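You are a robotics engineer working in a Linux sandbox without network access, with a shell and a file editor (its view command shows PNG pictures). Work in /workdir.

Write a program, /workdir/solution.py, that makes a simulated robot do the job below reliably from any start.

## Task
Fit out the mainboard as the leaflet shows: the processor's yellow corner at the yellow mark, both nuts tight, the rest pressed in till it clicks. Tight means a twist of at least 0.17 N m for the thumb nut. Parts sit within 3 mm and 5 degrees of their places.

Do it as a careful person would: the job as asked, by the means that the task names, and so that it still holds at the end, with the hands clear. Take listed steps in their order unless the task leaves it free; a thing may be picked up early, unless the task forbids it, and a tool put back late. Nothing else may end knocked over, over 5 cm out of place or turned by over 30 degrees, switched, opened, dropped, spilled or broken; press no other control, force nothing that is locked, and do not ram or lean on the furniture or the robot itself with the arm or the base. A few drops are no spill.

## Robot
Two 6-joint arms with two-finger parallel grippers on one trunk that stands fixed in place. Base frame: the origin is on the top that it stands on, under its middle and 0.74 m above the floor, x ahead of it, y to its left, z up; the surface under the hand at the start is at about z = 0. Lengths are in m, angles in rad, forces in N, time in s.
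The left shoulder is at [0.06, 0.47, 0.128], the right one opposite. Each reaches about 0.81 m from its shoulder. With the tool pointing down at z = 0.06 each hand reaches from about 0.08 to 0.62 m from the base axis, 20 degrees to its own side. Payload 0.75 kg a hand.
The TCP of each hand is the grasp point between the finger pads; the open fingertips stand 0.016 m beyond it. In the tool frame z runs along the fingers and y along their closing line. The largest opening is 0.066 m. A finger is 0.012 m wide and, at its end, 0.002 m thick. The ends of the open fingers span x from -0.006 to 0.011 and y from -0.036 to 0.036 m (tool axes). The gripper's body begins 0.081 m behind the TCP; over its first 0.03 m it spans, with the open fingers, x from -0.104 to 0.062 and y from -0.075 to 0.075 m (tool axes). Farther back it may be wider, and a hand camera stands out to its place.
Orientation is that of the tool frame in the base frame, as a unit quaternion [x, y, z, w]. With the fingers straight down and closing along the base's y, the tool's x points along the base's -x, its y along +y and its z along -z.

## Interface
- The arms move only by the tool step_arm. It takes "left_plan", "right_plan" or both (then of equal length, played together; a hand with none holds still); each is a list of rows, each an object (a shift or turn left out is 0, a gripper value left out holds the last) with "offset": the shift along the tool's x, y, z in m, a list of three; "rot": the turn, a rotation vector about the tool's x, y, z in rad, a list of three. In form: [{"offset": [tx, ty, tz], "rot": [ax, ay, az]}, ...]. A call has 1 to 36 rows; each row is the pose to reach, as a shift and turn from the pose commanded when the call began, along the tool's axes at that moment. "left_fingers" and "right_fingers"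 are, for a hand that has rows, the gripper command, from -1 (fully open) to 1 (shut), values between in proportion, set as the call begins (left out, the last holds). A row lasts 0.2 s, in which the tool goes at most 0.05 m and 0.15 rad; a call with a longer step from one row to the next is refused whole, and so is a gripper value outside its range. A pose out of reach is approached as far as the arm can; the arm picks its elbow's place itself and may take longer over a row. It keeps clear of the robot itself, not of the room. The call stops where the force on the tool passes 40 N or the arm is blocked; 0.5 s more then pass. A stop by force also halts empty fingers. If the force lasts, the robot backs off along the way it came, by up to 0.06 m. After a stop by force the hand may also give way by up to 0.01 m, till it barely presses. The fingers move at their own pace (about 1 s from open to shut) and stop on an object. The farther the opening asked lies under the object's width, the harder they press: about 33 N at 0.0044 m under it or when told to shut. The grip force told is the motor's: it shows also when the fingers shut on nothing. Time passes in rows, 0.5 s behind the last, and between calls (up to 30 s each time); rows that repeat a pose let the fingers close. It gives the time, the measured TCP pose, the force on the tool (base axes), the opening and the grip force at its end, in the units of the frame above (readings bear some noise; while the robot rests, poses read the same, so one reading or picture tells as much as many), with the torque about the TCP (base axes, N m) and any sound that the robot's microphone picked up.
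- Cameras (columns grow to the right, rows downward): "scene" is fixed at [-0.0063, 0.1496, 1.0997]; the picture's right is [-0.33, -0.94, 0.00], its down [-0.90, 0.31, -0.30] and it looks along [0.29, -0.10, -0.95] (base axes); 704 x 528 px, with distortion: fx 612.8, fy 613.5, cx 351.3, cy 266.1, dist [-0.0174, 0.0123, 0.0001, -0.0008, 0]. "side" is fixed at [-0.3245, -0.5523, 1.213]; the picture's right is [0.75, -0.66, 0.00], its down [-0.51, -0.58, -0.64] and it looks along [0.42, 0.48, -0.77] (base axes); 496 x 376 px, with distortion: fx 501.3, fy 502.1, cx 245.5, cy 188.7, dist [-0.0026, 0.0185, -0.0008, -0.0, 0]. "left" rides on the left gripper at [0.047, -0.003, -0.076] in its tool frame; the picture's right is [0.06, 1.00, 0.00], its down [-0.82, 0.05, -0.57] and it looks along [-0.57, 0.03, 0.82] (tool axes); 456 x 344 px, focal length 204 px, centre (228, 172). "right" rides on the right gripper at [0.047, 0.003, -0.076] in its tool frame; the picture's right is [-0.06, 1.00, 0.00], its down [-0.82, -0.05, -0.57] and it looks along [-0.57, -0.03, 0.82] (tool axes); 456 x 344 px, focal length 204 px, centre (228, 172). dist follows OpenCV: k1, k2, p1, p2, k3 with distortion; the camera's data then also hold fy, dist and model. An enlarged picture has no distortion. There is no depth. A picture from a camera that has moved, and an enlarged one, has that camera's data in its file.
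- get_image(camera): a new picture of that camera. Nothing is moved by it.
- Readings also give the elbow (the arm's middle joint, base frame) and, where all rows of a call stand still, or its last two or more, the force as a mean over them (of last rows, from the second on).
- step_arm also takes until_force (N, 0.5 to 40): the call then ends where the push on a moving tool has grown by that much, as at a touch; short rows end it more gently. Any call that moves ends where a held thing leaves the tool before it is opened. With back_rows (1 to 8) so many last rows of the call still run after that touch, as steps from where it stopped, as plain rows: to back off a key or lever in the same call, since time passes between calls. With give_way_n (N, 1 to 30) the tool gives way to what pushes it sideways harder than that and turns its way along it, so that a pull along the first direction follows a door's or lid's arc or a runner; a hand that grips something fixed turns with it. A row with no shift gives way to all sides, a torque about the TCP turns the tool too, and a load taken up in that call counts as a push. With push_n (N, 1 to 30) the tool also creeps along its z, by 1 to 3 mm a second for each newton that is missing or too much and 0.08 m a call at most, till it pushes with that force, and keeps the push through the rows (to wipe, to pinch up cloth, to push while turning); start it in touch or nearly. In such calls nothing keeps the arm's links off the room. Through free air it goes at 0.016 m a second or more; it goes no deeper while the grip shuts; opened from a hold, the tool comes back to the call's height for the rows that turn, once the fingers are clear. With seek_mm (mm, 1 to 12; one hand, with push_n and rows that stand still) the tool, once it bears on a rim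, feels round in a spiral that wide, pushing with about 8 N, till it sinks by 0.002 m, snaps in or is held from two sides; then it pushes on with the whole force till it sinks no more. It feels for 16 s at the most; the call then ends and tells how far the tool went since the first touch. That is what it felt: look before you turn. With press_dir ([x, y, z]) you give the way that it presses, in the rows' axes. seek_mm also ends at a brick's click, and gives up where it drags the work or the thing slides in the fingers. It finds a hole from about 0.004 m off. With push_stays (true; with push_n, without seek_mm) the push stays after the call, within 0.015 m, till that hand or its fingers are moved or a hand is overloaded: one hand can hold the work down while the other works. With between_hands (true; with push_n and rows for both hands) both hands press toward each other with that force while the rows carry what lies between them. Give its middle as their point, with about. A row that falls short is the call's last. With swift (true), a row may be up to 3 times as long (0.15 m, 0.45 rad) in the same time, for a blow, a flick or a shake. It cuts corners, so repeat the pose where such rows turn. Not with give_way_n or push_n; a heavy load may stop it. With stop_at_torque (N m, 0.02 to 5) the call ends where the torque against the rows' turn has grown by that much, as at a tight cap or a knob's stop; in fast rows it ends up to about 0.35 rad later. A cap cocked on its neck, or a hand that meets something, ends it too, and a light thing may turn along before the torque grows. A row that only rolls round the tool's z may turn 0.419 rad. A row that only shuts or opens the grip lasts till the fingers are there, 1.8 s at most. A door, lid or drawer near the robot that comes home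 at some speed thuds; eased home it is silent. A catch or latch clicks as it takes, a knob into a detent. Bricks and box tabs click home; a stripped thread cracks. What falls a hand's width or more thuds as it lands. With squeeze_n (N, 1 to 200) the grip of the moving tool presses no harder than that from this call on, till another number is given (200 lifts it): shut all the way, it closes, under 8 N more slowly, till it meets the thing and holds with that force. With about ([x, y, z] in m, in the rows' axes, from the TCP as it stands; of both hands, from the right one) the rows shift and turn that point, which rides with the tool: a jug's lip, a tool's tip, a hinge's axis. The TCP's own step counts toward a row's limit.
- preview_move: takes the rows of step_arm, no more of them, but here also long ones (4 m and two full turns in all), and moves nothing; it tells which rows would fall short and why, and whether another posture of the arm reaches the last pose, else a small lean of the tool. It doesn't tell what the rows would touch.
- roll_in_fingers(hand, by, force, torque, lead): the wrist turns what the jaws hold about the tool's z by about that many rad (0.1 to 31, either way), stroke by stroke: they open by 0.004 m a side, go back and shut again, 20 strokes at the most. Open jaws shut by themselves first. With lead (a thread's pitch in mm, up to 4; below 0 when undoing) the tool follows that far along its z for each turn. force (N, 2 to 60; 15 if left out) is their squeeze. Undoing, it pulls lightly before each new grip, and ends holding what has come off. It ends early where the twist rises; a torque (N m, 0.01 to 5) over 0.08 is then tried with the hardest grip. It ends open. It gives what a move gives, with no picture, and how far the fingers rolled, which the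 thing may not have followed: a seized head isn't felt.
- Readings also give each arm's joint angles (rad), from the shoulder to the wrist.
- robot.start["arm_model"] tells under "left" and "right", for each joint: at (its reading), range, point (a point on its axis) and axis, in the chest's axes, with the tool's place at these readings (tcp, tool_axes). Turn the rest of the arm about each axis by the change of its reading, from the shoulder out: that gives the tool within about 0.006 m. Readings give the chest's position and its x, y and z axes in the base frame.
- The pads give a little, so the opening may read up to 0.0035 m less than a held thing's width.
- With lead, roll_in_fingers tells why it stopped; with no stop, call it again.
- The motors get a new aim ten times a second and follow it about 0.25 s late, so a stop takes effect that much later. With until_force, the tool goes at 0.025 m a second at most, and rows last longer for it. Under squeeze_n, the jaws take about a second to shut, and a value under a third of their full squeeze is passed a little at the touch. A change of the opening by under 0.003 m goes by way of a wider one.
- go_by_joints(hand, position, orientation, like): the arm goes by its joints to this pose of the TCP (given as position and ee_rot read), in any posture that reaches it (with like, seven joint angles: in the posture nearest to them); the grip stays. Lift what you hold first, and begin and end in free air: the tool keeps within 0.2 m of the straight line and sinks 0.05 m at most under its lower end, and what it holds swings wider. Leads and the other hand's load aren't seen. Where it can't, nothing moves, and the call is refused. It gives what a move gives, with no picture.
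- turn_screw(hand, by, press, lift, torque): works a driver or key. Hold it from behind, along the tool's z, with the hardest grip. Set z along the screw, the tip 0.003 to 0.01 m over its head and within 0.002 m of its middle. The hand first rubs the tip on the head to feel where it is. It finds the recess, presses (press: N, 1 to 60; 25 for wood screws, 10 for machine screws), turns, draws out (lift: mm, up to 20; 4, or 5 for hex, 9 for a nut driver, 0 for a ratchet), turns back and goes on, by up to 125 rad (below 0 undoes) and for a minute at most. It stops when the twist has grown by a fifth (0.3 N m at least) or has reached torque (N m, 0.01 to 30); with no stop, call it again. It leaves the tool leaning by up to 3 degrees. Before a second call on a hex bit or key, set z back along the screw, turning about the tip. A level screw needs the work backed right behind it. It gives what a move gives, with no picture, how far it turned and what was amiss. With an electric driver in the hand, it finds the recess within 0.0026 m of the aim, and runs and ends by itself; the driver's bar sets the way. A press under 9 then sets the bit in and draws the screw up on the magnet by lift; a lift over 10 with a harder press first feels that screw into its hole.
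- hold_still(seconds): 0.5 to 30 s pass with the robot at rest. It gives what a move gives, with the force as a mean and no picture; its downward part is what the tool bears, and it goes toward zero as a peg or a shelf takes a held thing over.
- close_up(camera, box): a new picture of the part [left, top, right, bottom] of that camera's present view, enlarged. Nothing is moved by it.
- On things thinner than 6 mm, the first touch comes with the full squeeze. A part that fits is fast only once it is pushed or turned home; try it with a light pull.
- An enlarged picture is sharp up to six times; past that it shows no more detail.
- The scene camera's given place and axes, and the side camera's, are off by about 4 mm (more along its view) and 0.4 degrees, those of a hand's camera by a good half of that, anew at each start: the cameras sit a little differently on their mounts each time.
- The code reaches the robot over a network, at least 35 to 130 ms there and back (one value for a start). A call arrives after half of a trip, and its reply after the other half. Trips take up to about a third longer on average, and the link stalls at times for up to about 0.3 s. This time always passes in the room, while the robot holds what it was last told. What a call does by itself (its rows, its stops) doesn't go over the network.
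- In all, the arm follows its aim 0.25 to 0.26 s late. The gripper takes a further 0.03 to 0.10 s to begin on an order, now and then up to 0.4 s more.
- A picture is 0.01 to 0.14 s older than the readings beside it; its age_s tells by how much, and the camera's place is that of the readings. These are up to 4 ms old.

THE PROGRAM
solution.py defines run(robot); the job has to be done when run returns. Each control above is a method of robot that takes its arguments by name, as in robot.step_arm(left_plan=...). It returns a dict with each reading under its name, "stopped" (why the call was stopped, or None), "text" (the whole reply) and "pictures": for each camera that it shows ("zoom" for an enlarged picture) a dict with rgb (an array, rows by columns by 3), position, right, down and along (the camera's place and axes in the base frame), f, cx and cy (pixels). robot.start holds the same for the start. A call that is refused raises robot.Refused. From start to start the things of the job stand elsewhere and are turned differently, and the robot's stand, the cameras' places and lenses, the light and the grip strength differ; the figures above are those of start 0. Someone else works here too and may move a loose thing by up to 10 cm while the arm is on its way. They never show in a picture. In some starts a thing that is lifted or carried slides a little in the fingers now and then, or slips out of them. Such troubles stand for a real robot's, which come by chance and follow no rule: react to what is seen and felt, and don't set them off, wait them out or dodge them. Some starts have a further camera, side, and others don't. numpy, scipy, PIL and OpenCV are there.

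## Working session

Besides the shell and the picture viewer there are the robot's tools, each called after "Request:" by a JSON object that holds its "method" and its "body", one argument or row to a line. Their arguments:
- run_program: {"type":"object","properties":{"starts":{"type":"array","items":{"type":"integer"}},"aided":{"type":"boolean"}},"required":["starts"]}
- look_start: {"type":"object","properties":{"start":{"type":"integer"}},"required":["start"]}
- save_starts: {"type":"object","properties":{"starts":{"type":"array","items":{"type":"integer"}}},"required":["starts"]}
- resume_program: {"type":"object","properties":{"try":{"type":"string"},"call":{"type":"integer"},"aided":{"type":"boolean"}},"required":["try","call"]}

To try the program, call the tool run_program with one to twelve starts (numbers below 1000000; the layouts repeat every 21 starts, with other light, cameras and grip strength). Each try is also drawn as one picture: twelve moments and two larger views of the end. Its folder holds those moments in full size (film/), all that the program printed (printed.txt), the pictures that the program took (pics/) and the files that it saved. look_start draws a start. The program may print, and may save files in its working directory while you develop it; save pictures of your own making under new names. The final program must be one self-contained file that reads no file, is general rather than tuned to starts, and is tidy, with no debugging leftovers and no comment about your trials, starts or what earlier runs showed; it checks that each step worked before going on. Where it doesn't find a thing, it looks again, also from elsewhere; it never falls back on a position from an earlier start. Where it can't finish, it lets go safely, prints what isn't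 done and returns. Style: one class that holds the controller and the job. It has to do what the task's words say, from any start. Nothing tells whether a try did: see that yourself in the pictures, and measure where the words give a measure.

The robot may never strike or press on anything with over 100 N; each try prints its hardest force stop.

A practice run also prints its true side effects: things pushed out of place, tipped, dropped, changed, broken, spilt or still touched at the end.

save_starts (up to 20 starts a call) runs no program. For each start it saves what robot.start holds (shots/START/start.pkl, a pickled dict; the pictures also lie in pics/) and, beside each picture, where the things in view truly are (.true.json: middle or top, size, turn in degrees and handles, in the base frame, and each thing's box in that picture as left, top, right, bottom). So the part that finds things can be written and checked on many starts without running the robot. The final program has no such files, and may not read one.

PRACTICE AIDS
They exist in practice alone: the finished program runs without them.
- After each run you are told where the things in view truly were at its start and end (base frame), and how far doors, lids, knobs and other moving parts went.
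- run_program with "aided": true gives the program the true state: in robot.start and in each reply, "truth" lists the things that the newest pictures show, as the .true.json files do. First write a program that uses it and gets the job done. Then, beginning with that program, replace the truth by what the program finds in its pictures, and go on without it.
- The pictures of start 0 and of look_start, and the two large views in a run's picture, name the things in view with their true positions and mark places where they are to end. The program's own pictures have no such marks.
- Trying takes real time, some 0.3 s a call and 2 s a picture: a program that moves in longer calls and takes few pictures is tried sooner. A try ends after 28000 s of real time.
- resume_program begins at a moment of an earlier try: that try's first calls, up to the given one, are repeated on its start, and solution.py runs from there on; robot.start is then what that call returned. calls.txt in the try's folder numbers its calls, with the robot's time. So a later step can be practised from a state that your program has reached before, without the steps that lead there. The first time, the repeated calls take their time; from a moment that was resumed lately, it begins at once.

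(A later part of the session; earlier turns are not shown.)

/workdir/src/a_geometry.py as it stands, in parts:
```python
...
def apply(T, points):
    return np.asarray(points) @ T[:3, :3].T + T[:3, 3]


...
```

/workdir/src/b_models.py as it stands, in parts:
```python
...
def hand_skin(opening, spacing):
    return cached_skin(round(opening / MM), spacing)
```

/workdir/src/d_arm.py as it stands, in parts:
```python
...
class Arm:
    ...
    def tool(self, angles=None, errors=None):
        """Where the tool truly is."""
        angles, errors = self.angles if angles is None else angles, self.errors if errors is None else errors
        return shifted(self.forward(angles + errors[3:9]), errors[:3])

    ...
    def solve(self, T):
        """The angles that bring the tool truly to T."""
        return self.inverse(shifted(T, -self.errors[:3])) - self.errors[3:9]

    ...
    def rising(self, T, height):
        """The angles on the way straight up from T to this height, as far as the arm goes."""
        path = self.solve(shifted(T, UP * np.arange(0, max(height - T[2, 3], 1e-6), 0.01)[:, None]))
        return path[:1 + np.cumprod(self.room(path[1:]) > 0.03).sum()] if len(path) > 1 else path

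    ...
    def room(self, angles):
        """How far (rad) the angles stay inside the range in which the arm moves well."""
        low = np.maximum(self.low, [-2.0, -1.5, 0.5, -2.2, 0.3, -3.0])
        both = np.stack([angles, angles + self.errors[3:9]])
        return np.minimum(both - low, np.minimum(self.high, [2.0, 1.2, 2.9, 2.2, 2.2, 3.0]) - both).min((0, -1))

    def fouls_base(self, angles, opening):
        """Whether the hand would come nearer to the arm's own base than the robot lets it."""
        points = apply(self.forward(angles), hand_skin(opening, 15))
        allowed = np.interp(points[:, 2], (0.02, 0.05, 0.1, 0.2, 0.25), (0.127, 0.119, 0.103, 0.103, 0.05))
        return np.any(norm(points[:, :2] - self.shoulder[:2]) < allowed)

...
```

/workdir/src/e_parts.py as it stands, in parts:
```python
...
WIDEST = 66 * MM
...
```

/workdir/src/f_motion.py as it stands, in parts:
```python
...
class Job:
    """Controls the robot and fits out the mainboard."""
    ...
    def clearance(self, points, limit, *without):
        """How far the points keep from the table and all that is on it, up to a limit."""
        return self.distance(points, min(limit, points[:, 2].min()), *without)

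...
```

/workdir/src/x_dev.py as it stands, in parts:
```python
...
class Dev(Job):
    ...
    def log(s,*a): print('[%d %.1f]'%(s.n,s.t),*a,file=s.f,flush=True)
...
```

```bash
cd /workdir; cat src/i_nuts.py src/j_job.py src/x_dev.py; cat /tmp/sum.sh; cat /tmp/ed.py
```

```text
    # ------------------------------------------------------------ the nuts

    def roll(self, arm, angle, step=0.4, **options):
        """Turns the hand about its own axis by the last joint alone."""
        turns = np.linspace(0, angle, 2 + int(abs(angle) / step))[1:]
        return self.play(arm, arm.aim + np.outer(np.r_[0, turns], np.eye(6)[5]), **options)

    def spin(self, arm, seat, top, angle):
        """One stroke that runs the nut down with both fingertips on its top. Returns the height of that top."""
        above = pose(np.r_[seat[:2, 3], top + TIP[2] + 4 * MM], turn(X * np.pi))
        above = arm.tool(np.r_[arm.solve(above)[:5], -2.75])
        self.line(arm, pose(above[:3, 3], arm.tool()[:3, :3]), 0.3)
        self.roll(arm, -2.75 - arm.angles[5], opening=13 * MM)
        self.settle(arm, above, 1.2 * MM)
        self.line(arm, shifted(above, -UP * 6 * MM), 0.15, rest=0, wrench=np.r_[-3 * UP, 0, 0, 0])
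        if self.roll(arm, angle):
            raise Trouble("the hand was stopped on the nut")
        self.log('  spun', '%.1f' % angle, (apply(arm.tool(), TIP) - seat[:3, 3]) / MM, arm.force)
        return apply(arm.tool(), TIP)[2]

    def spin_down(self, arm, seat):
        """Runs a nut that was just set on its stud to the end of its thread. Returns the height of its top."""
        tops = [self.spin(arm, seat, seat[2, 3] + NUT.high[2] + 5 * MM, 5.5)]
        while len(tops) < 12 and not (len(tops) > 5 and tops[-1] > tops[-3] - 0.3 * MM):
            left = (tops[-1] - tops[0] + THREAD) / PITCH * 2 * np.pi
            if left < 2:
                break
            tops.append(self.spin(arm, seat, tops[-1], min(left, 5.5)))
        return tops[-1]

    def tighten(self, arm, part, seat, top):
        """Turns the nut by short strokes beside the cooler, till the fingers slip round it. Returns whether they did.

        The nut has flats, so the opening changes as they slip; at this squeeze that takes well over the twist asked for.
        """
        place = seat[:3, 3] + (seat[:3, 3] - self.cooler.pose[:3, 3]) / 30
        holds = [pose(np.r_[place[:2], top + TIP[2] - 5 * MM], self.board.pose[:3, :3] @ turn(UP * yaw) @ turn(X * np.pi))
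                 for yaw in (np.pi / 2, -np.pi / 2)]
        hold = min(holds, key=lambda T: self.strain(arm, T)) @ pose(rotation=turn(-UP * 0.3))
        self.line(arm, shifted(arm.tool(), UP * 8 * MM), 0.3)
        self.roll(arm, arm.solve(hold)[5] - arm.angles[5], opening=29 * MM)
        self.settle(arm, shifted(hold, UP * 11 * MM))
        self.line(arm, hold, 0.2)
        slips = 0
        for _ in range(16):
            self.settle(arm, hold, 1.2 * MM, 2)
            self.grip(arm, 0, squeeze_n=23)
            openings = [arm.opening]
            for _ in range(2):
                self.roll(arm, 0.3, 0.16)
                openings.append(arm.opening)
            slips += min(openings) > 20 * MM and np.ptp(openings) > 0.5 * MM
            self.log('  stroke', np.array(openings) / MM, '%.2f %.0f' % (arm.twist, arm.squeeze))
            self.grip(arm, 29 * MM, squeeze_n=200)
            if slips >= 3 or min(openings) < 20 * MM:
                break
            self.roll(arm, arm.solve(hold)[5] - arm.angles[5])
        self.line(arm, shifted(arm.tool(), UP * 12 * MM), 0.3)
        return slips >= 3

    def screw_tight(self, arm, part, seat):
        top = self.spin_down(arm, seat)
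        for _ in range(3):
            if self.tighten(arm, part, seat, top) and top < seat[2, 3] + NUT.high[2] + 2.5 * MM:
                self.line(arm, shifted(arm.tool(), UP * 0.035), 0.6)
                part.fast = True
                return
            top = self.spin(arm, seat, top, 5.5)
        raise Trouble("it does not get tight")

    # ------------------------------------------------------------ the whole job

    def install(self, part):
        """One try at bringing a part into its seat and making it fast there."""
        arm = self.left
        self.employ(arm)
        if part.shape is FAN and part.seat is None:
            self.face(arm, apply(self.cooler.pose, COOLER.middle), 0.17)
            miss = self.sight_seated(arm, self.cooler)[0]
            if self.cooler.has_entered(miss):
                part.seats = [self.cooler.seat @ flat_pose(*miss[:2], 36.5 * MM, miss[5]) @ T for T in yawed(np.eye(4), 1)[::6]]
        if part.seat is None:
            self.find(part)
            misses = [gap(inv(self.board.pose @ seat) @ part.pose, np.eye(4)) for seat in part.seats]
            part.seat = next((seat for seat, miss in zip(part.seats, misses)
                              if part.has_entered(miss) and abs(miss[5]) < max(5, 1.3 * len(misses)) * DEG), None)
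        else:
            self.face(arm, apply(part.pose, part.shape.middle), 0.17)
        if part.seat is None:
            self.put_in(arm, self.fetch(part))
        self.fasten(arm, part)

    def fasten(self, arm, part):
        """Checks by sight that a part has entered its seat, and presses or screws it home."""
        for presses in range(5):
            self.grip(arm, WIDEST)
            miss, seat = self.sight_seated(arm, part)
            if not part.has_entered(miss):
                part.seat, part.fast = None, False
                raise Trouble("it does not sit in its place")
            if part.shape is NUT and not part.fast:
                return self.screw_tight(arm, part, seat)
            if not part.force or (miss[2] < 1.8 * MM or presses) and part.fast or presses >= 2 and miss[2] < 1.2 * MM:
                part.fast = True
                return None
            self.press_home(arm, part, max(miss[2], 0))
        raise Trouble("it does not click")

    def recover(self):
        """Draws both hands back from where a step broke off, and puts down what they still hold."""
        for arm in self.arms:
            if arm.opening < 2 * MM:
                arm.load = None
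        for arm in sorted(self.arms, key=lambda arm: arm.load is not None):
            arm.aim = arm.angles - arm.sag
            try:
                if arm.load:
                    self.follow(arm, arm.rising(arm.tool(), 0.12), 0.5)
                    self.employ(arm)
                    self.put_aside(arm)
                elif self.clearance(apply(arm.tool(), hand_skin(arm.opening, 15)), 0.03) < 0.03 or self.right.load:
                    self.grip(arm, min(arm.opening + 8 * MM, WIDEST), squeeze_n=200)
                    self.line(arm, arm.tool() @ pose(-UP * 0.06), 0.5)
            except Trouble as trouble:
                self.log('recover', trouble)
                continue

    def persist(self, part):
        """Tries a part again and again. Returns why it is not done, or None."""
        why = None
        for self.setbacks in range(6):
            try:
                self.log('=====', part.name, self.setbacks); self.save(part)
                return self.install(part)
            except Trouble as trouble:
                why = str(trouble)
                self.log('TROUBLE', why)
                self.recover()
        return why

    def review(self, parts):
        """Looks over the board from several sides. Returns those of the parts that were not seen to sit well."""
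        arm, centre = self.left, self.board.pose[:3, 3] + UP * 0.04
        for lean in (0.6, 0.3, 0.6):
            if parts:
                self.face(arm, centre, 0.24, lean)
                board = self.need_board(arm, [self.look(arm)])
                misses = [self.sight_seated(arm, part, board)[0] for part in parts]
                parts = [part for part, miss in zip(parts, misses)
                         if not (part.fast and part.has_entered(miss) and miss[2] < 2 * MM)]
        return parts

    def fit_out(self, undone):
        """Does the steps in the leaflet's order; `undone` keeps, for each part not yet in, the reason why."""
        self.survey(self.parts)
        self.employ(self.right)
        cards = sorted(self.parts[8:10], key=lambda card: 1 if card.pose is None else card.pose[1, 3])
        for part in self.parts[:8] + cards + self.parts[10:]:
            why = f"the {part.needs} is not in" if part.needs in undone else self.persist(part)
            if why:
                undone[part.name] = why
            else:
                del undone[part.name]
        self.log('REVIEW')
        for part in self.review([part for part in self.parts[1:] if part.name not in undone]):
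            why = self.persist(part)
            if why:
                undone[part.name] = why

    def work(self):
        undone = {part.name: "the work broke off before it" for part in self.parts}
        try:
            self.fit_out(undone)
        except Trouble as trouble:
            print(f"The work broke off: {trouble}.")
            self.recover()
        for arm in self.arms:
            try:
                self.park(arm)
            except Trouble as trouble:
                print(f"The {arm.hand} hand is not parked: {trouble}.")
        for name, why in undone.items():
            print(f"Not done: the {name} ({why}).")
        if not undone:
            print("The mainboard is fitted out.")
import pickle, time, os, traceback
np.set_printoptions(precision=2,suppress=True,linewidth=220)
class Dev(Job):
    def __init__(s,robot):
        super().__init__(robot); s.f=open('log.txt','w'); s.notes=[]; s.n=0; s.t=robot.start['time']; s.calls=[]; s.truth={}; s.t0=time.time()
    def log(s,*a): print('[%d %.1f]'%(s.n,s.t),*a,file=s.f,flush=True)
    def call(s,control,**k):
        s.n+=1; r=super().call(control,**k); s.t=r.get('time',s.t)
        for t in r.get('truth') or []: s.truth.setdefault(t['name'],[]).append((s.n,t))
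        if control=='close_up':
            if 'heard' in r['text']: s.log('IMAGE heard',r['text'][-200:])
            return r
        s.calls.append((s.n,control,{a:b for a,b in k.items() if 'plan' not in a},s.left.aim.copy(),s.left.angles.copy(),s.left.force,r['text']))
        extra=[l for l in r['text'].splitlines() if not l.startswith(('left_','right_','time','chest','truth','left joints allow','right joints allow','stops so far'))]
        if extra or r['stopped']: s.log('  reply',control,r['stopped'],'|',' '.join(extra)[:400])
        return r
    def note(s,what,arm,views,fit,others):
        s.notes.append(dict(n=s.n,what=what,hand=arm and arm.hand,views=[(cv2.imencode('.jpg',np.clip(v.rgb,0,255).astype(np.uint8),[1,97,cv2.IMWRITE_JPEG_SAMPLING_FACTOR,0x111111])[1],v.f,v.centre,v.pose.copy()) for v in views],pose=fit.pose,score=fit.score,
            others=[([k for k,v in globals().items() if v is sh] or [sh.solids],T) for sh,T in list(others)+views[0].blinds],tool=arm and arm.tool(),angles=arm and arm.angles,opening=arm and arm.opening))
        s.log('fit',len(s.notes)-1,what,'score %.2f count %d'%(fit.score,fit.count))
    def save(s,part):
        if "MOCK" in globals(): return
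        arms={a.hand:dict({k:v for k,v in a.__dict__.items() if k not in('lens','load')},load=a.load and a.load.name) for a in s.arms}
        parts=[{k:getattr(p,k) for k in('pose','seat','seats','merit','fast')} for p in s.parts]
        pickle.dump(dict(arms=arms,parts=parts,n=s.n,things=[t.pose for t in(s.board,s.holder,s.rest)],leaflets=[t.pose for t in s.leaflets],clutter=s.clutter.astype(np.float16)),open('%s%d.pkl'%(part.name.replace(' ','_'),s.setbacks),'wb'))
        s.dump()
    def dump(s):
        if "MOCK" not in globals(): pickle.dump(dict(notes=s.notes,calls=s.calls,truth=s.truth),open('log.pkl','wb'))
def mmdeg(g): return g/np.r_[[MM]*3,[DEG]*3]
def where(s,a,seat): return mmdeg(gap(inv(seat)@a.tool()@a.grasp,np.eye(4)))
def revive(robot,run,name):
    class F:
        start=pickle.load(open(f'/workdir/runs/{run}/start.pkl','rb'))
        def __getattr__(_,n): return getattr(robot,n)
    s=Dev(F()); S=pickle.load(open(f'/workdir/runs/{run}/{name}.pkl','rb'))
    for a in s.arms: a.__dict__.update(S['arms'][a.hand]); a.load=a.load and [p for p in s.parts if p.name==a.load][0]
    for p,d in zip(s.parts,S['parts']): p.__dict__.update(d)
    s.board.pose,s.holder.pose,s.rest.pose=S['things']; s.leaflets=[Thing(LEAFLET,T) for T in S['leaflets']]; s.clutter=S['clutter'].astype(float); s.n=S['n']; return s
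def run(robot):
    if 'RESUME' in globals(): s=revive(robot,*RESUME)
    else:
        if "MOCK" not in globals(): pickle.dump(dict(robot.start),open('start.pkl','wb'))
        s=Dev(robot)
    try: experiment(s) if 'experiment' in globals() else s.work()
    except Exception: s.log(traceback.format_exc()); print("CRASH")
    s.log('END real %.0f cpu %.0f'%(time.time()-s.t0,time.process_time())); s.dump()
cd /workdir; for i in "$@"; do OMP_NUM_THREADS=1 python3 tools/mock.py $i 2>&1 | tr '\n' ';' | cut -c1-600; echo;  grep -E "TROU|Error|recover|File" /tmp/mock$i/log.txt | sed 's/\[[^]]*\]//' | uniq -c | head -6 | cut -c1-200; done
def sub(f,a,b,n=1):
    f='/workdir/src/'+f if f[0]!='/' else f
    s=open(f).read(); assert s.count(a)>=1,(f,a); open(f,'w').write(s.replace(a,b) if n==0 else s.replace(a,b,n))
```

```bash
cd /workdir; cat tools/mock.py; cat tools/build.py; grep -n -B6 -A3 "no clear way" /tmp/mock8/log.txt | head -40 | cut -c1-220; grep -n -B6 -A3 "no clear way" /tmp/mock14/log.txt | head -30 | cut -c1-220
```

```text
"""mock.py start... : runs solution.py against a kinematic stand-in (oracle vision, no physics); for logic and planning only"""
import sys, os, pickle, time, glob, json, numpy as np
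sys.path.insert(0,'/workdir/tools'); from lay import layout
src=open('/workdir/solution.py').read(); G={'__name__':'sol'}; exec(compile(src,'/workdir/solution.py','exec'),G); globals().update({k:v for k,v in G.items() if k!='__name__'})
SH={'processor':PROCESSOR,'processor cooler':COOLER,'thumb nut':NUT,'beeper':BEEPER,'cooler fan':FAN,'memory module':MEMORY,'network card':NETWORK_CARD,'sound card':SOUND_CARD,'chip heat sink':SINK,'boot stick':STICK,'mainboard test rig':BOARD,'card holder':HOLDER}
def tpose(t):
    R=turn(UP*(t['yaw']+90*('memory' in t['name']))*DEG)@turn([t['tilt']*DEG,0,0]); return pose(np.array(t['centre'])-R@[0,0,t['size'][2]/2],R)
KIT=kit()
class Mock:
    class Refused(Exception): pass
    def __init__(s,i):
        s.start=pickle.load(open(f'/workdir/shots/{i}/start.pkl','rb')); s.start['truth']=layout(i); s.t=0; s.n=0
        s.arm={h:Arm(h,s.start) for h in('left','right')}; s.T={h:a.forward(a.angles) for h,a in s.arm.items()}; s.open={h:.066 for h in s.arm}; s.held={h:None for h in s.arm}
        s.cmd={h:a.forward(a.angles-np.array([0,.014,.01,0,0,0])) for h,a in s.arm.items()}
        s.things=[[SH[t['name']],tpose(t),t['name']] for t in s.start['truth'] if t['name'] in SH]
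        s.board=[x for x in s.things if x[0] is BOARD][0]; s.board[1][2,3]=0
    def reply(s,text='',stopped=None):
        r={'time':s.t,'stopped':stopped,'text':text}
        for h,T in s.T.items():
            r.update({h+'_position':list(T[:3,3]),h+'_ee_rot':list(Rotation.from_matrix(T[:3,:3]).as_quat()),h+'_opening':s.open[h],h+'_grip_force':30*bool(s.held[h]),h+'_force':[0,0,0],h+'_torque':[0,0,0]})
        return r
    def put(s,h,T):
        s.T[h]=T
        if s.held[h]: s.held[h][0][1]=T@s.held[h][1]
    def fingers(s,h,o):
        T=s.T[h]
        if s.held[h]:
            if o>s.open[h]: s.held[h]=None; s.open[h]=o
            return
        for x in s.things:
            if x[0] in(BOARD,HOLDER): continue
            L=inv(x[1])@T; w=0
            for dz in np.arange(.015,.006,-.001):
              for sg in(1,-1):
                far,_=x[0].cast(apply(L,[.002+(dz*1e3%3-1)*.001,sg*s.open[h]/2,dz]),np.array([L[:3,:3]@[0,-sg,0]]))
                if far[0]<s.open[h]: w=max(w,2*(s.open[h]/2-far[0]))
            if w>o: s.open[h]=w; s.held[h]=(x,inv(T)@x[1]); return
        s.open[h]=o
    def step_arm(s,**k):
        text=''; stopped=None
        for h in s.arm:
            rows=k.get(h+'_plan')
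            if not rows: continue
            if not 1<=len(rows)<=36: raise s.Refused('rows')
            if h+'_fingers' in k: s.fingers(h,.033*(1-k[h+'_fingers']))
            T0=s.cmd[h]; prev=T0; m=3 if k.get('swift') else 1
            for row in rows:
                A=pose(k.get('about',(0,0,0))); T=T0@A@pose(row.get('offset',(0,0,0)),turn(row.get('rot',(0,0,0))))@inv(A); g=gap(inv(prev)@T,np.eye(4))
                if norm(g[:3])>.05*m or (norm(g[3:])>.15*m and not(norm(g[3:5])<1e-3 and abs(g[5])<.419)): raise s.Refused('long step %s'%g)
                a=s.arm[h]; q=a.inverse(T)
                if (q<a.low).any() or (q>a.high).any() or norm(gap(a.forward(q),T))>1e-3: text='out of reach %s'%q; break
                s.cmd[h]=T; s.put(h,a.forward(np.clip(a.inverse(s.T[h]),q+np.array([0,.014,.01,0,0,0])-a.PLAY,q+np.array([0,.014,.01,0,0,0])+a.PLAY))); prev=T; s.t+=.2
            text+=s.push(h)
            if 'until_force' in k: stopped='touch'
        s.t+=.6; return s.reply(text,stopped)
    def push(s,h):
        if s.held[h]:
            P=s.held[h][0][1]
            for p in KIT:
                S=s.board[1]@p.seats[0]
                if p.shape is s.held[h][0][0] and norm((S-P)[:2,3])<.009 and P[2,3]<S[2,3]+1e-4:
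                    s.put(h,shifted(s.T[h],(S-P)[:3,3])); return 'heard: snap' if p.force else ''
        return ''
    def hold_still(s,seconds): s.t+=seconds; return s.reply()
    def roll_in_fingers(s,hand,**k): s.t+=5; s.held[hand]=None; s.open[hand]=.032; return s.reply('the twist rose')
    def pic(s,camera):
        p=dict(s.start['pictures'][camera])
        if camera in s.arm: C=s.T[camera]@s.arm[camera].mount; p.update(position=C[:3,3],right=C[:3,0],down=C[:3,1],along=C[:3,2])
        return p
    def get_image(s,camera): return {'pictures':{camera:s.pic(camera)}}
    def close_up(s,camera,box): return {'text':'','pictures':{'zoom':s.pic(camera)}}
def play(i):
    m=Mock(i)
    class Oracle:
        def __init__(s,views,shape,guess,spread,others=(),tries=0):
            c=[x[1] for x in m.things if x[0] is shape and norm((x[1]-guess)[:3,3])<.03]; s.pose=guess; s.score=.8*bool(c); s.count=99; s.state=np.zeros(spread.shape[1]); s.covariance=np.diag([.2*MM]*3+[.2*DEG]*3)**2
            if c:
                T=min(c,key=lambda T:norm((T-guess)[:3,3])); n={NUT:12,BEEPER:12,FAN:4,SINK:2,COOLER:2,STICK:2}.get(shape,1)
                s.pose=min((T@flat_pose(0,0,0,2*np.pi*k/n) for k in range(n)),key=lambda T:norm(gap(T,guess)[3:]))
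    def survey(s,wanted,upset=False):
        s.park(s.right); s.park(s.left); s.place_board(m.board[1]); s.log('SURVEY')
        if s.holder.pose is None: s.holder.pose=[x[1] for x in m.things if x[0] is STICK][0]@pose((-.046,-.03,-.005)); s.leaflets=[Thing(LEAFLET,flat_pose(.62,.18))]
        for p in wanted:
            c=[x[1] for x in m.things if x[0] is p.shape and not any(q.pose is not None and norm((q.pose-x[1])[:3,3])<.004 for q in s.parts)]
            if c: p.pose,p.merit=c[0],1
    def tighten(s,arm,part,seat,top): return True
    def spin_down(s,arm,seat):
        for x in m.things:
            if x[0] is NUT and norm((x[1]-seat)[:2,3])<.004: x[1][2,3]=.034
        return .049
    G['Job'].survey=survey; G['Job'].tighten=tighten; G['Job'].spin_down=spin_down; G['hue_match']=lambda *a:1
    if os.environ.get('UPSET'):
        rs=np.random.RandomState(i)
        for x in m.things:
            if x[0] in(COOLER,NUT,BEEPER,FAN,SINK,STICK,MEMORY) and rs.rand()<.6:
                while True:
                    T=flat_pose(rs.uniform(.12,.45),rs.uniform(0,.45),0,rs.uniform(0,6.3))@x[0].resting([Y,-Y,X,UP][rs.randint(2 if x[0] in(MEMORY,STICK) else 4) if x[0] not in(FAN,COOLER) else [2,3][rs.randint(2)]])
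                    if norm(T[:2,3]-(.06,.47))>.2 and all(y is x or y[0].distance(apply(inv(y[1]),apply(T,x[0].skin(8))*(1,1,0)+UP*.005),.025)>=.025 for y in m.things) and norm(T[:2,3]-[y[1] for y in m.things if y[0] is STICK][0][:2,3]-(0,.04))>.13: break
                x[1]=T; print('upset',x[2],np.round(T[2,:3]),np.round(T[:2,3],2))
    G['Fit']=Oracle; G['MOCK']=m; os.makedirs(f'/tmp/mock{i}',exist_ok=True); os.chdir(f'/tmp/mock{i}'); t=time.time(); G['run'](m)
    print('mock',i,'sim %.0f s, cpu %.0f s'%(m.t,time.time()-t)); return m
if __name__=='__main__':
    for i in sys.argv[1:]: play(int(i))
"""build.py [dev file ...]: concatenates src/[a-w]_*.py (+ dev files) into solution.py"""
import glob, sys
def source(): return ''.join(open(f).read() for f in sorted(glob.glob('/workdir/src/[a-w]_*.py')))
if __name__=='__main__':
    text=source()+''.join('\n'+open(f).read() for f in sys.argv[1:])
    compile(text,'solution.py','exec'); open('/workdir/solution.py','w').write(text); print(len(text.splitlines()),'lines')
171-[264 353.0] fit 84 board score 0.80 count 99
172-[264 353.0] fit 85 seated second memory module score 0.80 count 99
173-[264 353.0] SEATED second memory module 0.80 [0.   0.   0.   0.65 1.13 0.02]
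174-[264 353.0] ===== sound card 0
175-[266 358.4] fit 86 inspect sound card score 0.80 count 99
176-[266 358.4]   merits [ 0.8   0.73  0.8   0.73  0.   -0.07  0.   -0.07] [0. 0. 0. 0. 0. 0.]
177:[267 365.2] TROUBLE no clear way for the arm
178-[267 365.2] ===== sound card 1
179-[270 375.6] fit 87 inspect sound card score 0.80 count 99
180-[270 375.6]   merits [ 0.8   0.73  0.8   0.73  0.   -0.07  0.   -0.07] [0. 0. 0. 0. 0. 0.]
181:[272 386.2] TROUBLE no clear way for the arm
182-[272 386.2] ===== sound card 2
183-[274 393.4] fit 88 inspect sound card score 0.80 count 99
184-[274 393.4]   merits [ 0.8   0.73  0.8   0.73  0.   -0.07  0.   -0.07] [0. 0. 0. 0. 0. 0.]
185:[275 400.2] TROUBLE no clear way for the arm
186-[275 400.2] ===== sound card 3
187-[278 409.8] fit 89 inspect sound card score 0.80 count 99
188-[278 409.8]   merits [ 0.8   0.73  0.8   0.73  0.   -0.07  0.   -0.07] [0. 0. 0. 0. 0. 0.]
189:[280 419.0] TROUBLE no clear way for the arm
190-[280 419.0] ===== sound card 4
191-[283 428.8] fit 90 inspect sound card score 0.80 count 99
192-[283 428.8]   merits [ 0.8   0.73  0.8   0.73  0.   -0.07  0.   -0.07] [0. 0. 0. 0. 0. 0.]
193:[285 439.2] TROUBLE no clear way for the arm
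194-[285 439.2] ===== sound card 5
195-[288 449.0] fit 91 inspect sound card score 0.80 count 99
196-[288 449.0]   merits [ 0.8   0.73  0.8   0.73  0.   -0.07  0.   -0.07] [0. 0. 0. 0. 0. 0.]
169-[262 357.8]   reply step_arm None | heard: snap
170-[263 358.8]   reply step_arm None | heard: snap
171-[268 363.4] fit 84 board score 0.80 count 99
172-[268 363.4] fit 85 seated second memory module score 0.80 count 99
173-[268 363.4] SEATED second memory module 0.80 [-0.    0.    0.    0.55  0.62 -0.07]
174-[268 363.4] ===== sound card 0
175:[268 363.4] TROUBLE no clear way for the arm
176-[270 366.4] ===== sound card 1
177:[270 366.4] TROUBLE no clear way for the arm
178-[270 366.4] ===== sound card 2
179-[272 370.0] fit 86 inspect sound card score 0.80 count 99
180-[272 370.0]   merits [ 0.8   0.73  0.8   0.73  0.   -0.07  0.   -0.07] [0. 0. 0. 0. 0. 0.]
```

```bash
cd /workdir; cat src/a_geometry.py src/b_models.py
```

```text
import collections
import functools
import itertools

import cv2
import numpy as np
from scipy.spatial.transform import Rotation

MM = 1e-3
DEG = np.pi / 180
X, Y, UP = np.eye(3)


# ---------------------------------------------------------------- rigid poses

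def turn(vector):
    return Rotation.from_rotvec(vector).as_matrix()


def swing(start, end):
    """The shortest turn from one direction to another."""
    axis = np.cross(start, end) + (1e-9, 0, 0)
    return turn(axis / norm(axis) * np.arctan2(norm(axis), start @ end))


def pose(position=(0, 0, 0), rotation=np.eye(3)):
    T = np.zeros(np.broadcast_shapes(np.shape(position)[:-1], np.shape(rotation)[:-2]) + (4, 4))
    T[..., :3, 3], T[..., :3, :3], T[..., 3, 3] = position, rotation, 1
    return T


def flat_pose(x, y, z=0.0, yaw=0.0):
    return pose((x, y, z), turn(UP * yaw))


def yawed(T, turns):
    """The pose turned about the vertical in steps of 15 degrees, for a thing that looks the same in so many turns."""
    return [flat_pose(0, 0, 0, k * np.pi / 12) @ T for k in range(24 // turns)]


def inv(T):
    back = np.swapaxes(T[..., :3, :3], -1, -2)
    return pose(-(back @ T[..., :3, 3:])[..., 0], back)


def apply(T, points):
    return np.asarray(points) @ T[:3, :3].T + T[:3, 3]


def shifted(T, vector):
    return pose(T[..., :3, 3] + vector, T[..., :3, :3])


def nudged(T, step):
    """The pose shifted by step[:3] and turned about its own origin by step[3:], in the outer axes."""
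    return pose(T[..., :3, 3] + step[..., :3], turn(step[..., 3:]) @ T[..., :3, :3])


def gap(A, B):
    """The step for which nudged(B, step) is A."""
    angle = Rotation.from_matrix(A[..., :3, :3] @ np.swapaxes(B[..., :3, :3], -1, -2)).as_rotvec()
    return np.concatenate([A[..., :3, 3] - B[..., :3, 3], angle], -1)


def lever(arm):
    """The matrix that turns a step at one point of a rigid body into the step at a point `arm` farther on."""
    return np.block([[np.eye(3), np.cross(np.eye(3), arm).T], [np.zeros((3, 3)), np.eye(3)]])


def yaw_of(T):
    return np.arctan2(T[1, 0], T[0, 0])


def norm(v):
    return np.linalg.norm(v, axis=-1)


# ---------------------------------------------------------------- shapes

# Colour as seen beside a table of brightness 200, and how far the log of the brightness may stray.
COLOURS = {
    "table": ((200, 200, 200), 0.3), "white": ((190, 190, 190), 0.5), "metal": ((125, 125, 125), 0.65),
    "black": ((44, 44, 45), 0.5), "foam": ((62, 62, 68), 0.45), "blue": ((44, 70, 111), 0.35),
    "gold": ((135, 107, 39), 0.55), "yellow": ((205, 168, 38), 0.55), "orange": ((190, 96, 36), 0.6),
    "red": ((85, 15, 12), 0.65), "green": ((28, 110, 46), 0.55), "moss": ((42, 88, 56), 0.5),
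    "purple": ((85, 44, 128), 0.55), "copper": ((125, 84, 52), 0.5), "pins": ((96, 80, 44), 0.5),
    "bore": ((48, 30, 8), 0.7), "navy": ((14, 17, 25), 0.55), "mirror": ((27, 46, 76), 0.5),
    "blades": ((100, 52, 22), 0.7), "hole": ((90, 90, 90), 0.7), "fins": ((110, 110, 110), 0.7), "hidden": ((0, 0, 0), 9.0),
}
COLOUR_ID = {name: i for i, name in enumerate(COLOURS)}
TABLE, FINS, HIDDEN = (COLOUR_ID[name] for name in ("table", "fins", "hidden"))


def prism(outline, z0, z1, colour, smooth=False):
    outline = np.asarray(outline, float)
    return np.c_[outline, np.full(len(outline), z0)], np.c_[outline, np.full(len(outline), z1)], colour, smooth


def slab(x0, x1, y0, y1, z0, z1, colour):
    return prism([(x0, y0), (x1, y0), (x1, y1), (x0, y1)], z0, z1, colour)


def block(x, y, width, depth, z0, z1, colour):
    return slab(x - width / 2, x + width / 2, y - depth / 2, y + depth / 2, z0, z1, colour)


def disc(x, y, radius, z0, z1, colour, sides=16):
    a = np.arange(sides) * 2 * np.pi / sides
    r = radius * (1 + 3.3 / sides ** 2)
    return prism(np.c_[x + r * np.cos(a), y + r * np.sin(a)], z0, z1, colour, True)


def taper(lower, upper):
    """A solid that runs from the bottom outline of one prism to the top outline of another."""
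    return lower[0], upper[1], lower[2], lower[3]


class Shape:
    """A rigid thing made of convex solids, given in mm. A colour "a/b" is a on top and b on the sides."""

    def __init__(self, solids):
        corners, planes, self.first, edges, colours = [], [], [], [], []
        for low, high, colour, smooth in solids:
            n, v, p = len(low), len(corners), len(planes)
            low, high = low * MM, high * MM
            corners += [*low, *high]
            sides = np.cross(np.roll(low, -1, 0) - low, high - low)
            normals = np.vstack([sides / norm(sides)[:, None], -UP, UP])
            planes += list(np.c_[normals, np.sum(normals * np.vstack([low, low[0], high[0]]), 1)])
            self.first.append(p)
            top, _, side = colour.partition("/")
            colours += [COLOUR_ID[side or top]] * (n + 1) + [COLOUR_ID[top]]
            for i in range(n):
                j = (i + 1) % n
                edges += [(v + i, v + j, p + i, p + n, 0), (v + n + i, v + n + j, p + i, p + n + 1, 0),
                          (v + j, v + n + j, p + i, p + j, smooth)]
        self.solids = solids
        self.corners, self.planes = np.array(corners), np.array(planes)
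        self.edges, self.colours = np.array(edges, int), np.array(colours)
        self.last = self.first[1:] + [len(planes)]
        self.bounds = np.array([(np.vstack(s[:2]).min(0), np.vstack(s[:2]).max(0)) for s in solids]) * MM
        self.low, self.high = self.corners.min(0), self.corners.max(0)
        self.middle = (self.low + self.high) / 2

    def cast(self, origin, rays):
        """How far along each ray the shape is first met, and on which of its planes."""
        far, which = np.full(len(rays), np.inf), np.zeros(len(rays), int)
        towards = self.bounds.mean(1) - origin
        reach = norm(self.bounds[:, 1] - self.bounds[:, 0]) / 2
        near = (towards @ (rays / norm(rays)[:, None]).T) ** 2 > (norm(towards) ** 2 - reach ** 2)[:, None]
        room = self.planes[:, 3] - self.planes[:, :3] @ origin
        for mask, a, b in zip(near, self.first, self.last):
            i = np.flatnonzero(mask)
            if not len(i):
                continue
            slope = rays[i] @ self.planes[a:b, :3].T + 1e-12
            t = room[a:b] / slope
            enter = np.where(slope < 0, t, -np.inf)
            start = enter.max(1)
            hit = (start < np.where(slope > 0, t, np.inf).min(1)) & (start > 0) & (start < far[i])
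            far[i[hit]], which[i[hit]] = start[hit], a + enter[hit].argmax(1)
        return far, which

    def distance(self, points, limit):
        """The least distance from the points to the shape (a lower bound), or the limit if that is less."""
        points = points[np.all((points > self.low - limit) & (points < self.high + limit), 1)]
        if len(points):
            boxed = norm(np.maximum(np.maximum(self.bounds[:, 0] - points[:, None],
                                               points[:, None] - self.bounds[:, 1]), 0))
            for k in np.flatnonzero(boxed.min(0) < limit):
                near = boxed[:, k] < limit
                planes = self.planes[self.first[k]:self.last[k]]
                beyond = (points[near] @ planes[:, :3].T - planes[:, 3]).max(1)
                limit = np.where(beyond > 0, np.maximum(beyond, boxed[near, k]), beyond).min(initial=limit)
        return limit

    def resting(self, down):
        """The pose in which it rests over the origin with this direction of its own pointing down."""
        R = swing(down, -UP)
        return pose(-R @ self.middle * (1, 1, 0) - UP * (self.corners @ R[2]).min(), R)

    def skin(self, spacing):
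        """Points on the sides of the solids, at most `spacing` mm apart."""
        points = []
        for low, high, _, _ in self.solids:
            for share in np.linspace(0, 1, 2 + int(norm(high - low).max() / spacing)):
                ring = low + (high - low) * share
                for a, b in zip(ring, np.roll(ring, -1, 0)):
                    points += list(np.linspace(a, b, 1 + int(norm(b - a) / spacing), endpoint=False))
        return np.array(points) * MM


def cast(things, origin, rays):
    """Distance, colour, normal and number of what each ray meets first among (shape, pose) pairs."""
    far, colour = np.full(len(rays), np.inf), np.full(len(rays), TABLE)
    normal, number = np.zeros((len(rays), 3)), np.full(len(rays), -1)
    for k, (shape, T) in enumerate(things):
        t, which = shape.cast(apply(inv(T), origin), rays @ T[:3, :3])
        hit = t < far
        far[hit], colour[hit], number[hit] = t[hit], shape.colours[which[hit]], k
        normal[hit] = shape.planes[which[hit], :3] @ T[:3, :3].T
    return far, colour, normal, number


# ---------------------------------------------------------------- the kit (mm)

SIDES = (-1, 1)


def board_solids():
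    """The board on its rig; x and y run as on the leaflet's view from above."""
    solids = [block(0, 0, 200, 200, 0, 7.6, "white/metal"), block(0, 0, 180, 180, 18.4, 20, "blue"),
              block(-22, 22, 44.1, 44.1, 20, 22.8, "black/navy"), block(-22, 22, 34.9, 34.9, 22.8, 22.9, "pins"),
              prism([(-54, -10), (-44.9, -10), (-54, -0.9)], 20, 20.1, "yellow"),
              block(37, -69, 19.8, 19.8, 20, 21.8, "black/navy"),
              block(73, -68, 16.7, 9.3, 20, 33, "metal/mirror"), block(73, -68, 14.4, 7, 33, 33.05, "navy"),
              block(21, -30, 4.8, 4.8, 20, 22.3, "white/metal"), disc(21, -30, 1, 22.3, 27.2, "gold", 6)]
    solids += [block(-80, y, 19.8, 20.8, 20, 35.6, "metal/mirror") for y in (5, 32, 59)]
    solids += [block(x, 18, 8.7, 135.7, 20, 26.9, "black/navy") for x in (45, 75)]
    solids += [block(-36, y, 87.7, 8.7, 20, 26.9, "black/navy") for y in (-48, -76)]
    for a in SIDES:
        solids += [disc(84 * a, 84 * b, 3.1, 20, 21.1, "metal", 12) for b in SIDES]
        solids += [disc(-22 + a * (11.5 + 7.5 * k), 81.1, 2.85, 20, 25.6, "metal/mirror", 8) for k in range(4)]
        solids += [block(-22 + 21.05 * a, 22, 2, 44.1, 22.8, 25.7, "black/navy")]
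        solids += [block(-22 + 15.5 * b, 22 + 21.05 * a, 13.1, 2, 22.8, 25.7, "black/navy") for b in SIDES]
        solids += [disc(-22, 22 + 43 * a, 5.4, 20, 30.6, "metal/mirror"),
                   disc(-22, 22 + 43 * a, 2.4, 30.6, 51.5, "metal", 12)]
    return solids


BOARD = Shape(board_solids())
HOLDER = Shape([block(0, 0, 119.8, 223.8, 0.6, 16, "foam"), block(46, 30, 13, 5.5, 16, 16.05, "navy")]
               + [block(0, y, 84, 3.25, 16, 16.05, "navy") for y in (-60, -100)]
               + [block(x, 30, 3.25, 132, 16, 16.05, "navy") for x in (-30, 10)])
REST = Shape([block(0, 0, 30, 30, -14, 0, "copper")])
PROCESSOR = Shape([block(0, 0, 37.6, 37.6, 0, 1.3, "moss"), block(0, 0, 29.9, 29.9, 1.3, 6, "metal"),
                   prism([(-14.9, -14.9), (-5.3, -14.9), (-14.9, -5.3)], 6, 6.05, "yellow")])
COOLER = Shape([block(0, 0, 52, 51.7, 4.5, 9.5, "copper"), block(0, 0, 52, 51.7, 9.5, 36.5, "fins"),
                block(0, 0, 21.6, 104, 2.8, 5, "metal")]
               + [disc(0, 43 * a, 3.7, 5, 5.05, "hole", 12) for a in SIDES]
               + [disc(20 * a, 20 * b, 1.4, 36.5, 42.7, "metal", 6) for a in SIDES for b in SIDES])
NUT = Shape([disc(0, 0, 12.05, 5.4, 15.8, "gold", 24), disc(0, 0, 9, 0, 5.4, "gold"),
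             disc(0, 0, 2.82, 15.8, 15.85, "bore", 12)])
PITCH, THREAD = 0.7 * MM, 4.05 * MM
FAN = Shape([block(0, 0, 49.8, 49.8, 0.1, 14.9, "black"), disc(0, 0, 22, 14.9, 14.92, "blades", 24),
             disc(0, 0, 9.75, 14.9, 15, "orange")]
            + [disc(20 * a, 20 * b, 2.3, 14.9, 14.95, "navy", 10) for a in SIDES for b in SIDES])
BEEPER = Shape([disc(0, 0, 6.92, 0, 12.5, "black", 20), disc(0, 0, 4.5, 12.5, 13.05, "white/black"),
                disc(0, 0, 1.08, 13.05, 13.1, "black", 8)])
SINK = Shape([block(0, 0, 27.9, 27.9, 0.2, 2.2, "black"), block(0, 0, 27.9, 27.9, 2.2, 4.7, "gold")]
             + [block((k - 3.5) * 3.79, 0, 1.47, 27.9, 4.7, 16.9, "gold") for k in range(8)])
MEMORY = Shape([block(0, 0, 132.8, 6.8, 6.3, 36, "red"), slab(-61.2, -47.2, -3.5, 3.5, 10, 36.1, "white"),
                block(0, 0, 128, 1.3, 0, 6.3, "gold")]
               + [block(20.25 + 7.03 * k, 0, 2.1, 7.2, 27.7, 36.2, "black") for k in range(6)])
STICK = Shape([block(0, 0, 17.8, 7.8, 12, 47, "yellow"), block(0, 0, 12, 4.5, 0, 12, "metal")])


def card_shape(board, shroud, port):
    return Shape([slab(-46, 46, -0.6, 0.6, 6, 50, board), slab(-27.9, 43.9, -4, 4, 6.3, 47.9, shroud),
                  slab(-47.2, -46, -8, 8, 8, 56, "metal"), slab(-46, -30, -5.9, 5.9, 20.1, 36, port),
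                  slab(-40, -8.4, -0.6, 0.6, 0, 6, "gold"), slab(-5.4, 40, -0.6, 0.6, 0, 6, "gold")])


NETWORK_CARD, SOUND_CARD = card_shape("moss", "green", "metal"), card_shape("purple", "purple", "black")

ARM_BASE = Shape([disc(0, 0, 108, 0, 22, "hidden"), disc(0, 0, 85, 22, 175, "hidden")])
LINK = Shape([disc(0, 0, 48, -40, 340, "hidden")])
POLE = Shape([disc(0, 0, 48, 0, 30, "hidden"), disc(0, 0, 20, 30, 500, "hidden")])
LEAFLET = Shape([taper(block(0, 0, 193, 420, 0, 0, "hidden"), block(42, 0, 8, 420, 270, 270, "hidden"))])

# Places on a leaflet's face (sideways and up the sheet) that are printed on, and that are blank.
PRINTED = ([(100 * a + u, 42 + w) for a in SIDES for u, w in ((0, 0), (22, 0), (-22, 0), (0, 20), (0, -18))]
           + [(u, w) for u in (-150, -50, 50, 150) for w in (125, 215)])
BLANK = ([(a * u, w) for a in SIDES for u in (25, 175) for w in (15, 42, 65)]
         + [(a * 205, w) for a in SIDES for w in (42, 125, 215)] + [(u, 285) for u in (-60, -120, -180)])

# Cross-sections of a finger in tool axes: z, the span in x, and the span in y beyond half the opening.
FINGER = [(-72, -20, 20, 7, 27), (-50, -28, 28, 6.7, 26), (-23, -18, 16.5, 4, 15), (16, -3, 6.5, 0, 1.5)]
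HAND_BODY = Shape([slab(-18, 21, -75, 75, -98, -72, "hidden"), slab(40, 62, -12, 12, -96, -70, "hidden"),
                   slab(-112, 30, -26, 26, -138, -93, "hidden"), slab(-27, 27, -35, 35, -225, -138, "hidden")])


def fingers(opening, grow=0.0):
    solids, half = [], opening / MM / 2
    for side in SIDES:
        cuts = [slab(x0 - grow, x1 + grow, *sorted((side * (half + y0 - grow), side * (half + y1 + grow))),
                     z + grow * (z > 0), z + grow * (z > 0), "hidden") for z, x0, x1, y0, y1 in FINGER]
        solids += [taper(a, b) for a, b in zip(cuts, cuts[1:])]
    return Shape(solids)


@functools.lru_cache(maxsize=None)
def cached_skin(opening, spacing):
    return np.vstack([fingers(opening * MM).skin(spacing), HAND_BODY.skin(3 * spacing)])


def hand_skin(opening, spacing):
    return cached_skin(round(opening / MM), spacing)
```

```bash
cd /workdir; cat > /tmp/xr.py <<'EOF'
_route=Job.route
def route(self,arm,goal,opening=None):
    try: return _route(self,arm,goal,opening)
    except Trouble:
        self.log('NOROUTE',arm.hand,arm.tool()[:3,3]*1e3,goal[:3,3]*1e3,arm.angles,arm.solve(goal),arm.room(arm.angles),arm.room(arm.solve(goal)))
        share = np.linspace(0, 1, 32)[1:-1, None]
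        for lean, bend in ((0, 0), (0.25, 0.15), (0.45, 0.15), (0.8, 0.3)):
            for height in (0, 0.2):
                up, down = (arm.rising(T, height) for T in (arm.tool(), goal))
                over = up[-1] + (down[-1] - up[-1]) * share
                over += np.sin(np.pi * share) ** 0.7 * (0, -lean, bend, 0, lean - bend, 0)
                over[:, 4] = np.minimum(over[:, 4], 2.1 + abs(np.cos(np.pi * share[:, 0])))
                path = np.vstack([up, over, down[::-1]])
                self.log('   ',lean,bend,height,'room %.2f'%arm.room(path).min(),'fouls',sum(arm.fouls_base(a,WIDEST) for a in path),'clear',np.array([self.clearance(apply(T,hand_skin(WIDEST,15)),.03) for T in arm.tool(path)[::3]])*1e3)
        raise
Job.route=route
EOF
python3 tools/build.py src/x_dev.py /tmp/xr.py; (bash /tmp/sum.sh 8 &  bash /tmp/sum.sh 14; wait); grep -A8 NOROUTE /tmp/mock8/log.txt | head -9 | cut -c1-250;  grep -A8 NOROUTE /tmp/mock14/log.txt | head -9 | cut -c1-250
```

```text
1839 lines
The mainboard is fitted out.;mock 8 sim 792 s, cpu 14 s;

      5  TROUBLE no clear way for the arm
      1  TROUBLE it does not go in
The mainboard is fitted out.;mock 14 sim 638 s, cpu 15 s;

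      2  TROUBLE no clear way for the arm
[267 365.2] NOROUTE right [ 198.84 -599.36  300.21] [496.8  -85.49  70.42] [-0.75 -0.52  1.82 -0.    1.85  0.  ] [0.59 1.17 0.2  0.41 1.85 2.16] 0.35054485147575365 -0.30410085673364695
[267 365.2]     0 0 0 room -0.30 fouls 0 clear [30. 30. 30. 30. 30. 30. 30. 30. 30. 30. 30.]
[267 365.2]     0 0 0.2 room -0.30 fouls 0 clear [30. 30. 30. 30. 30. 30. 30. 30. 30. 30. 30.]
[267 365.2]     0.25 0.15 0 room -0.30 fouls 0 clear [30. 30. 30. 30. 30. 30. 30. 30. 30. 30. 30.]
[267 365.2]     0.25 0.15 0.2 room -0.30 fouls 0 clear [30. 30. 30. 30. 30. 30. 30. 30. 30. 30. 30.]
[267 365.2]     0.45 0.15 0 room -0.30 fouls 0 clear [30. 30. 30. 30. 30. 30. 30. 30. 30. 30. 30.]
[267 365.2]     0.45 0.15 0.2 room -0.30 fouls 0 clear [30. 30. 30. 30. 30. 30. 30. 30. 30. 30. 30.]
[267 365.2]     0.8 0.3 0 room -0.30 fouls 10 clear [30. 30. 30. 30. 30. 30. 30. 30. 30. 30. 30.]
[267 365.2]     0.8 0.3 0.2 room -0.30 fouls 10 clear [30. 30. 30. 30. 30. 30. 30. 30. 30. 30. 30.]
[268 363.4] NOROUTE left [245.28  80.68 100.41] [171.15 -90.71  82.07] [-1.31  0.24  1.74  0.45  1.09  1.64] [-1.64  0.94  0.78  0.85  1.59  1.57] 0.6936355783762962 0.2595850036248796
[268 363.4]     0 0 0 room 0.26 fouls 0 clear [28.14 30.   30.   30.   30.   30.   28.39 21.32 20.19 24.47 30.  ]
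[268 363.4]     0 0 0.2 room 0.03 fouls 0 clear [28.14 30.   30.   30.   30.   30.   30.   30.   30.   29.88 23.18 21.94 25.63 30.   30.   30.   30.  ]
[268 363.4]     0.25 0.15 0 room 0.26 fouls 0 clear [28.14 30.   30.   30.   30.   30.   24.83 15.31  4.93  8.82 27.46]
[268 363.4]     0.25 0.15 0.2 room 0.03 fouls 0 clear [28.14 30.   30.   30.   30.   30.   30.   30.   30.   21.91 13.24  3.9   5.51 26.06 30.   30.   30.  ]
[268 363.4]     0.45 0.15 0 room 0.26 fouls 0 clear [28.14 30.   30.   30.   30.   30.   30.   15.26  4.34 -2.25 25.09]
[268 363.4]     0.45 0.15 0.2 room 0.03 fouls 0 clear [ 28.14  30.    30.    30.    30.    30.    30.    30.    30.    30.    16.84   2.35 -11.4   20.49  30.    30.    30.  ]
[268 363.4]     0.8 0.3 0 room 0.26 fouls 0 clear [28.14 30.   30.   30.   30.   30.   30.   30.   16.99 -7.28 16.62]
[268 363.4]     0.8 0.3 0.2 room 0.03 fouls 0 clear [28.14 30.   30.   30.   30.   30.   30.   30.   30.   30.   30.   30.   -6.55  9.18 30.   30.   30.  ]
```

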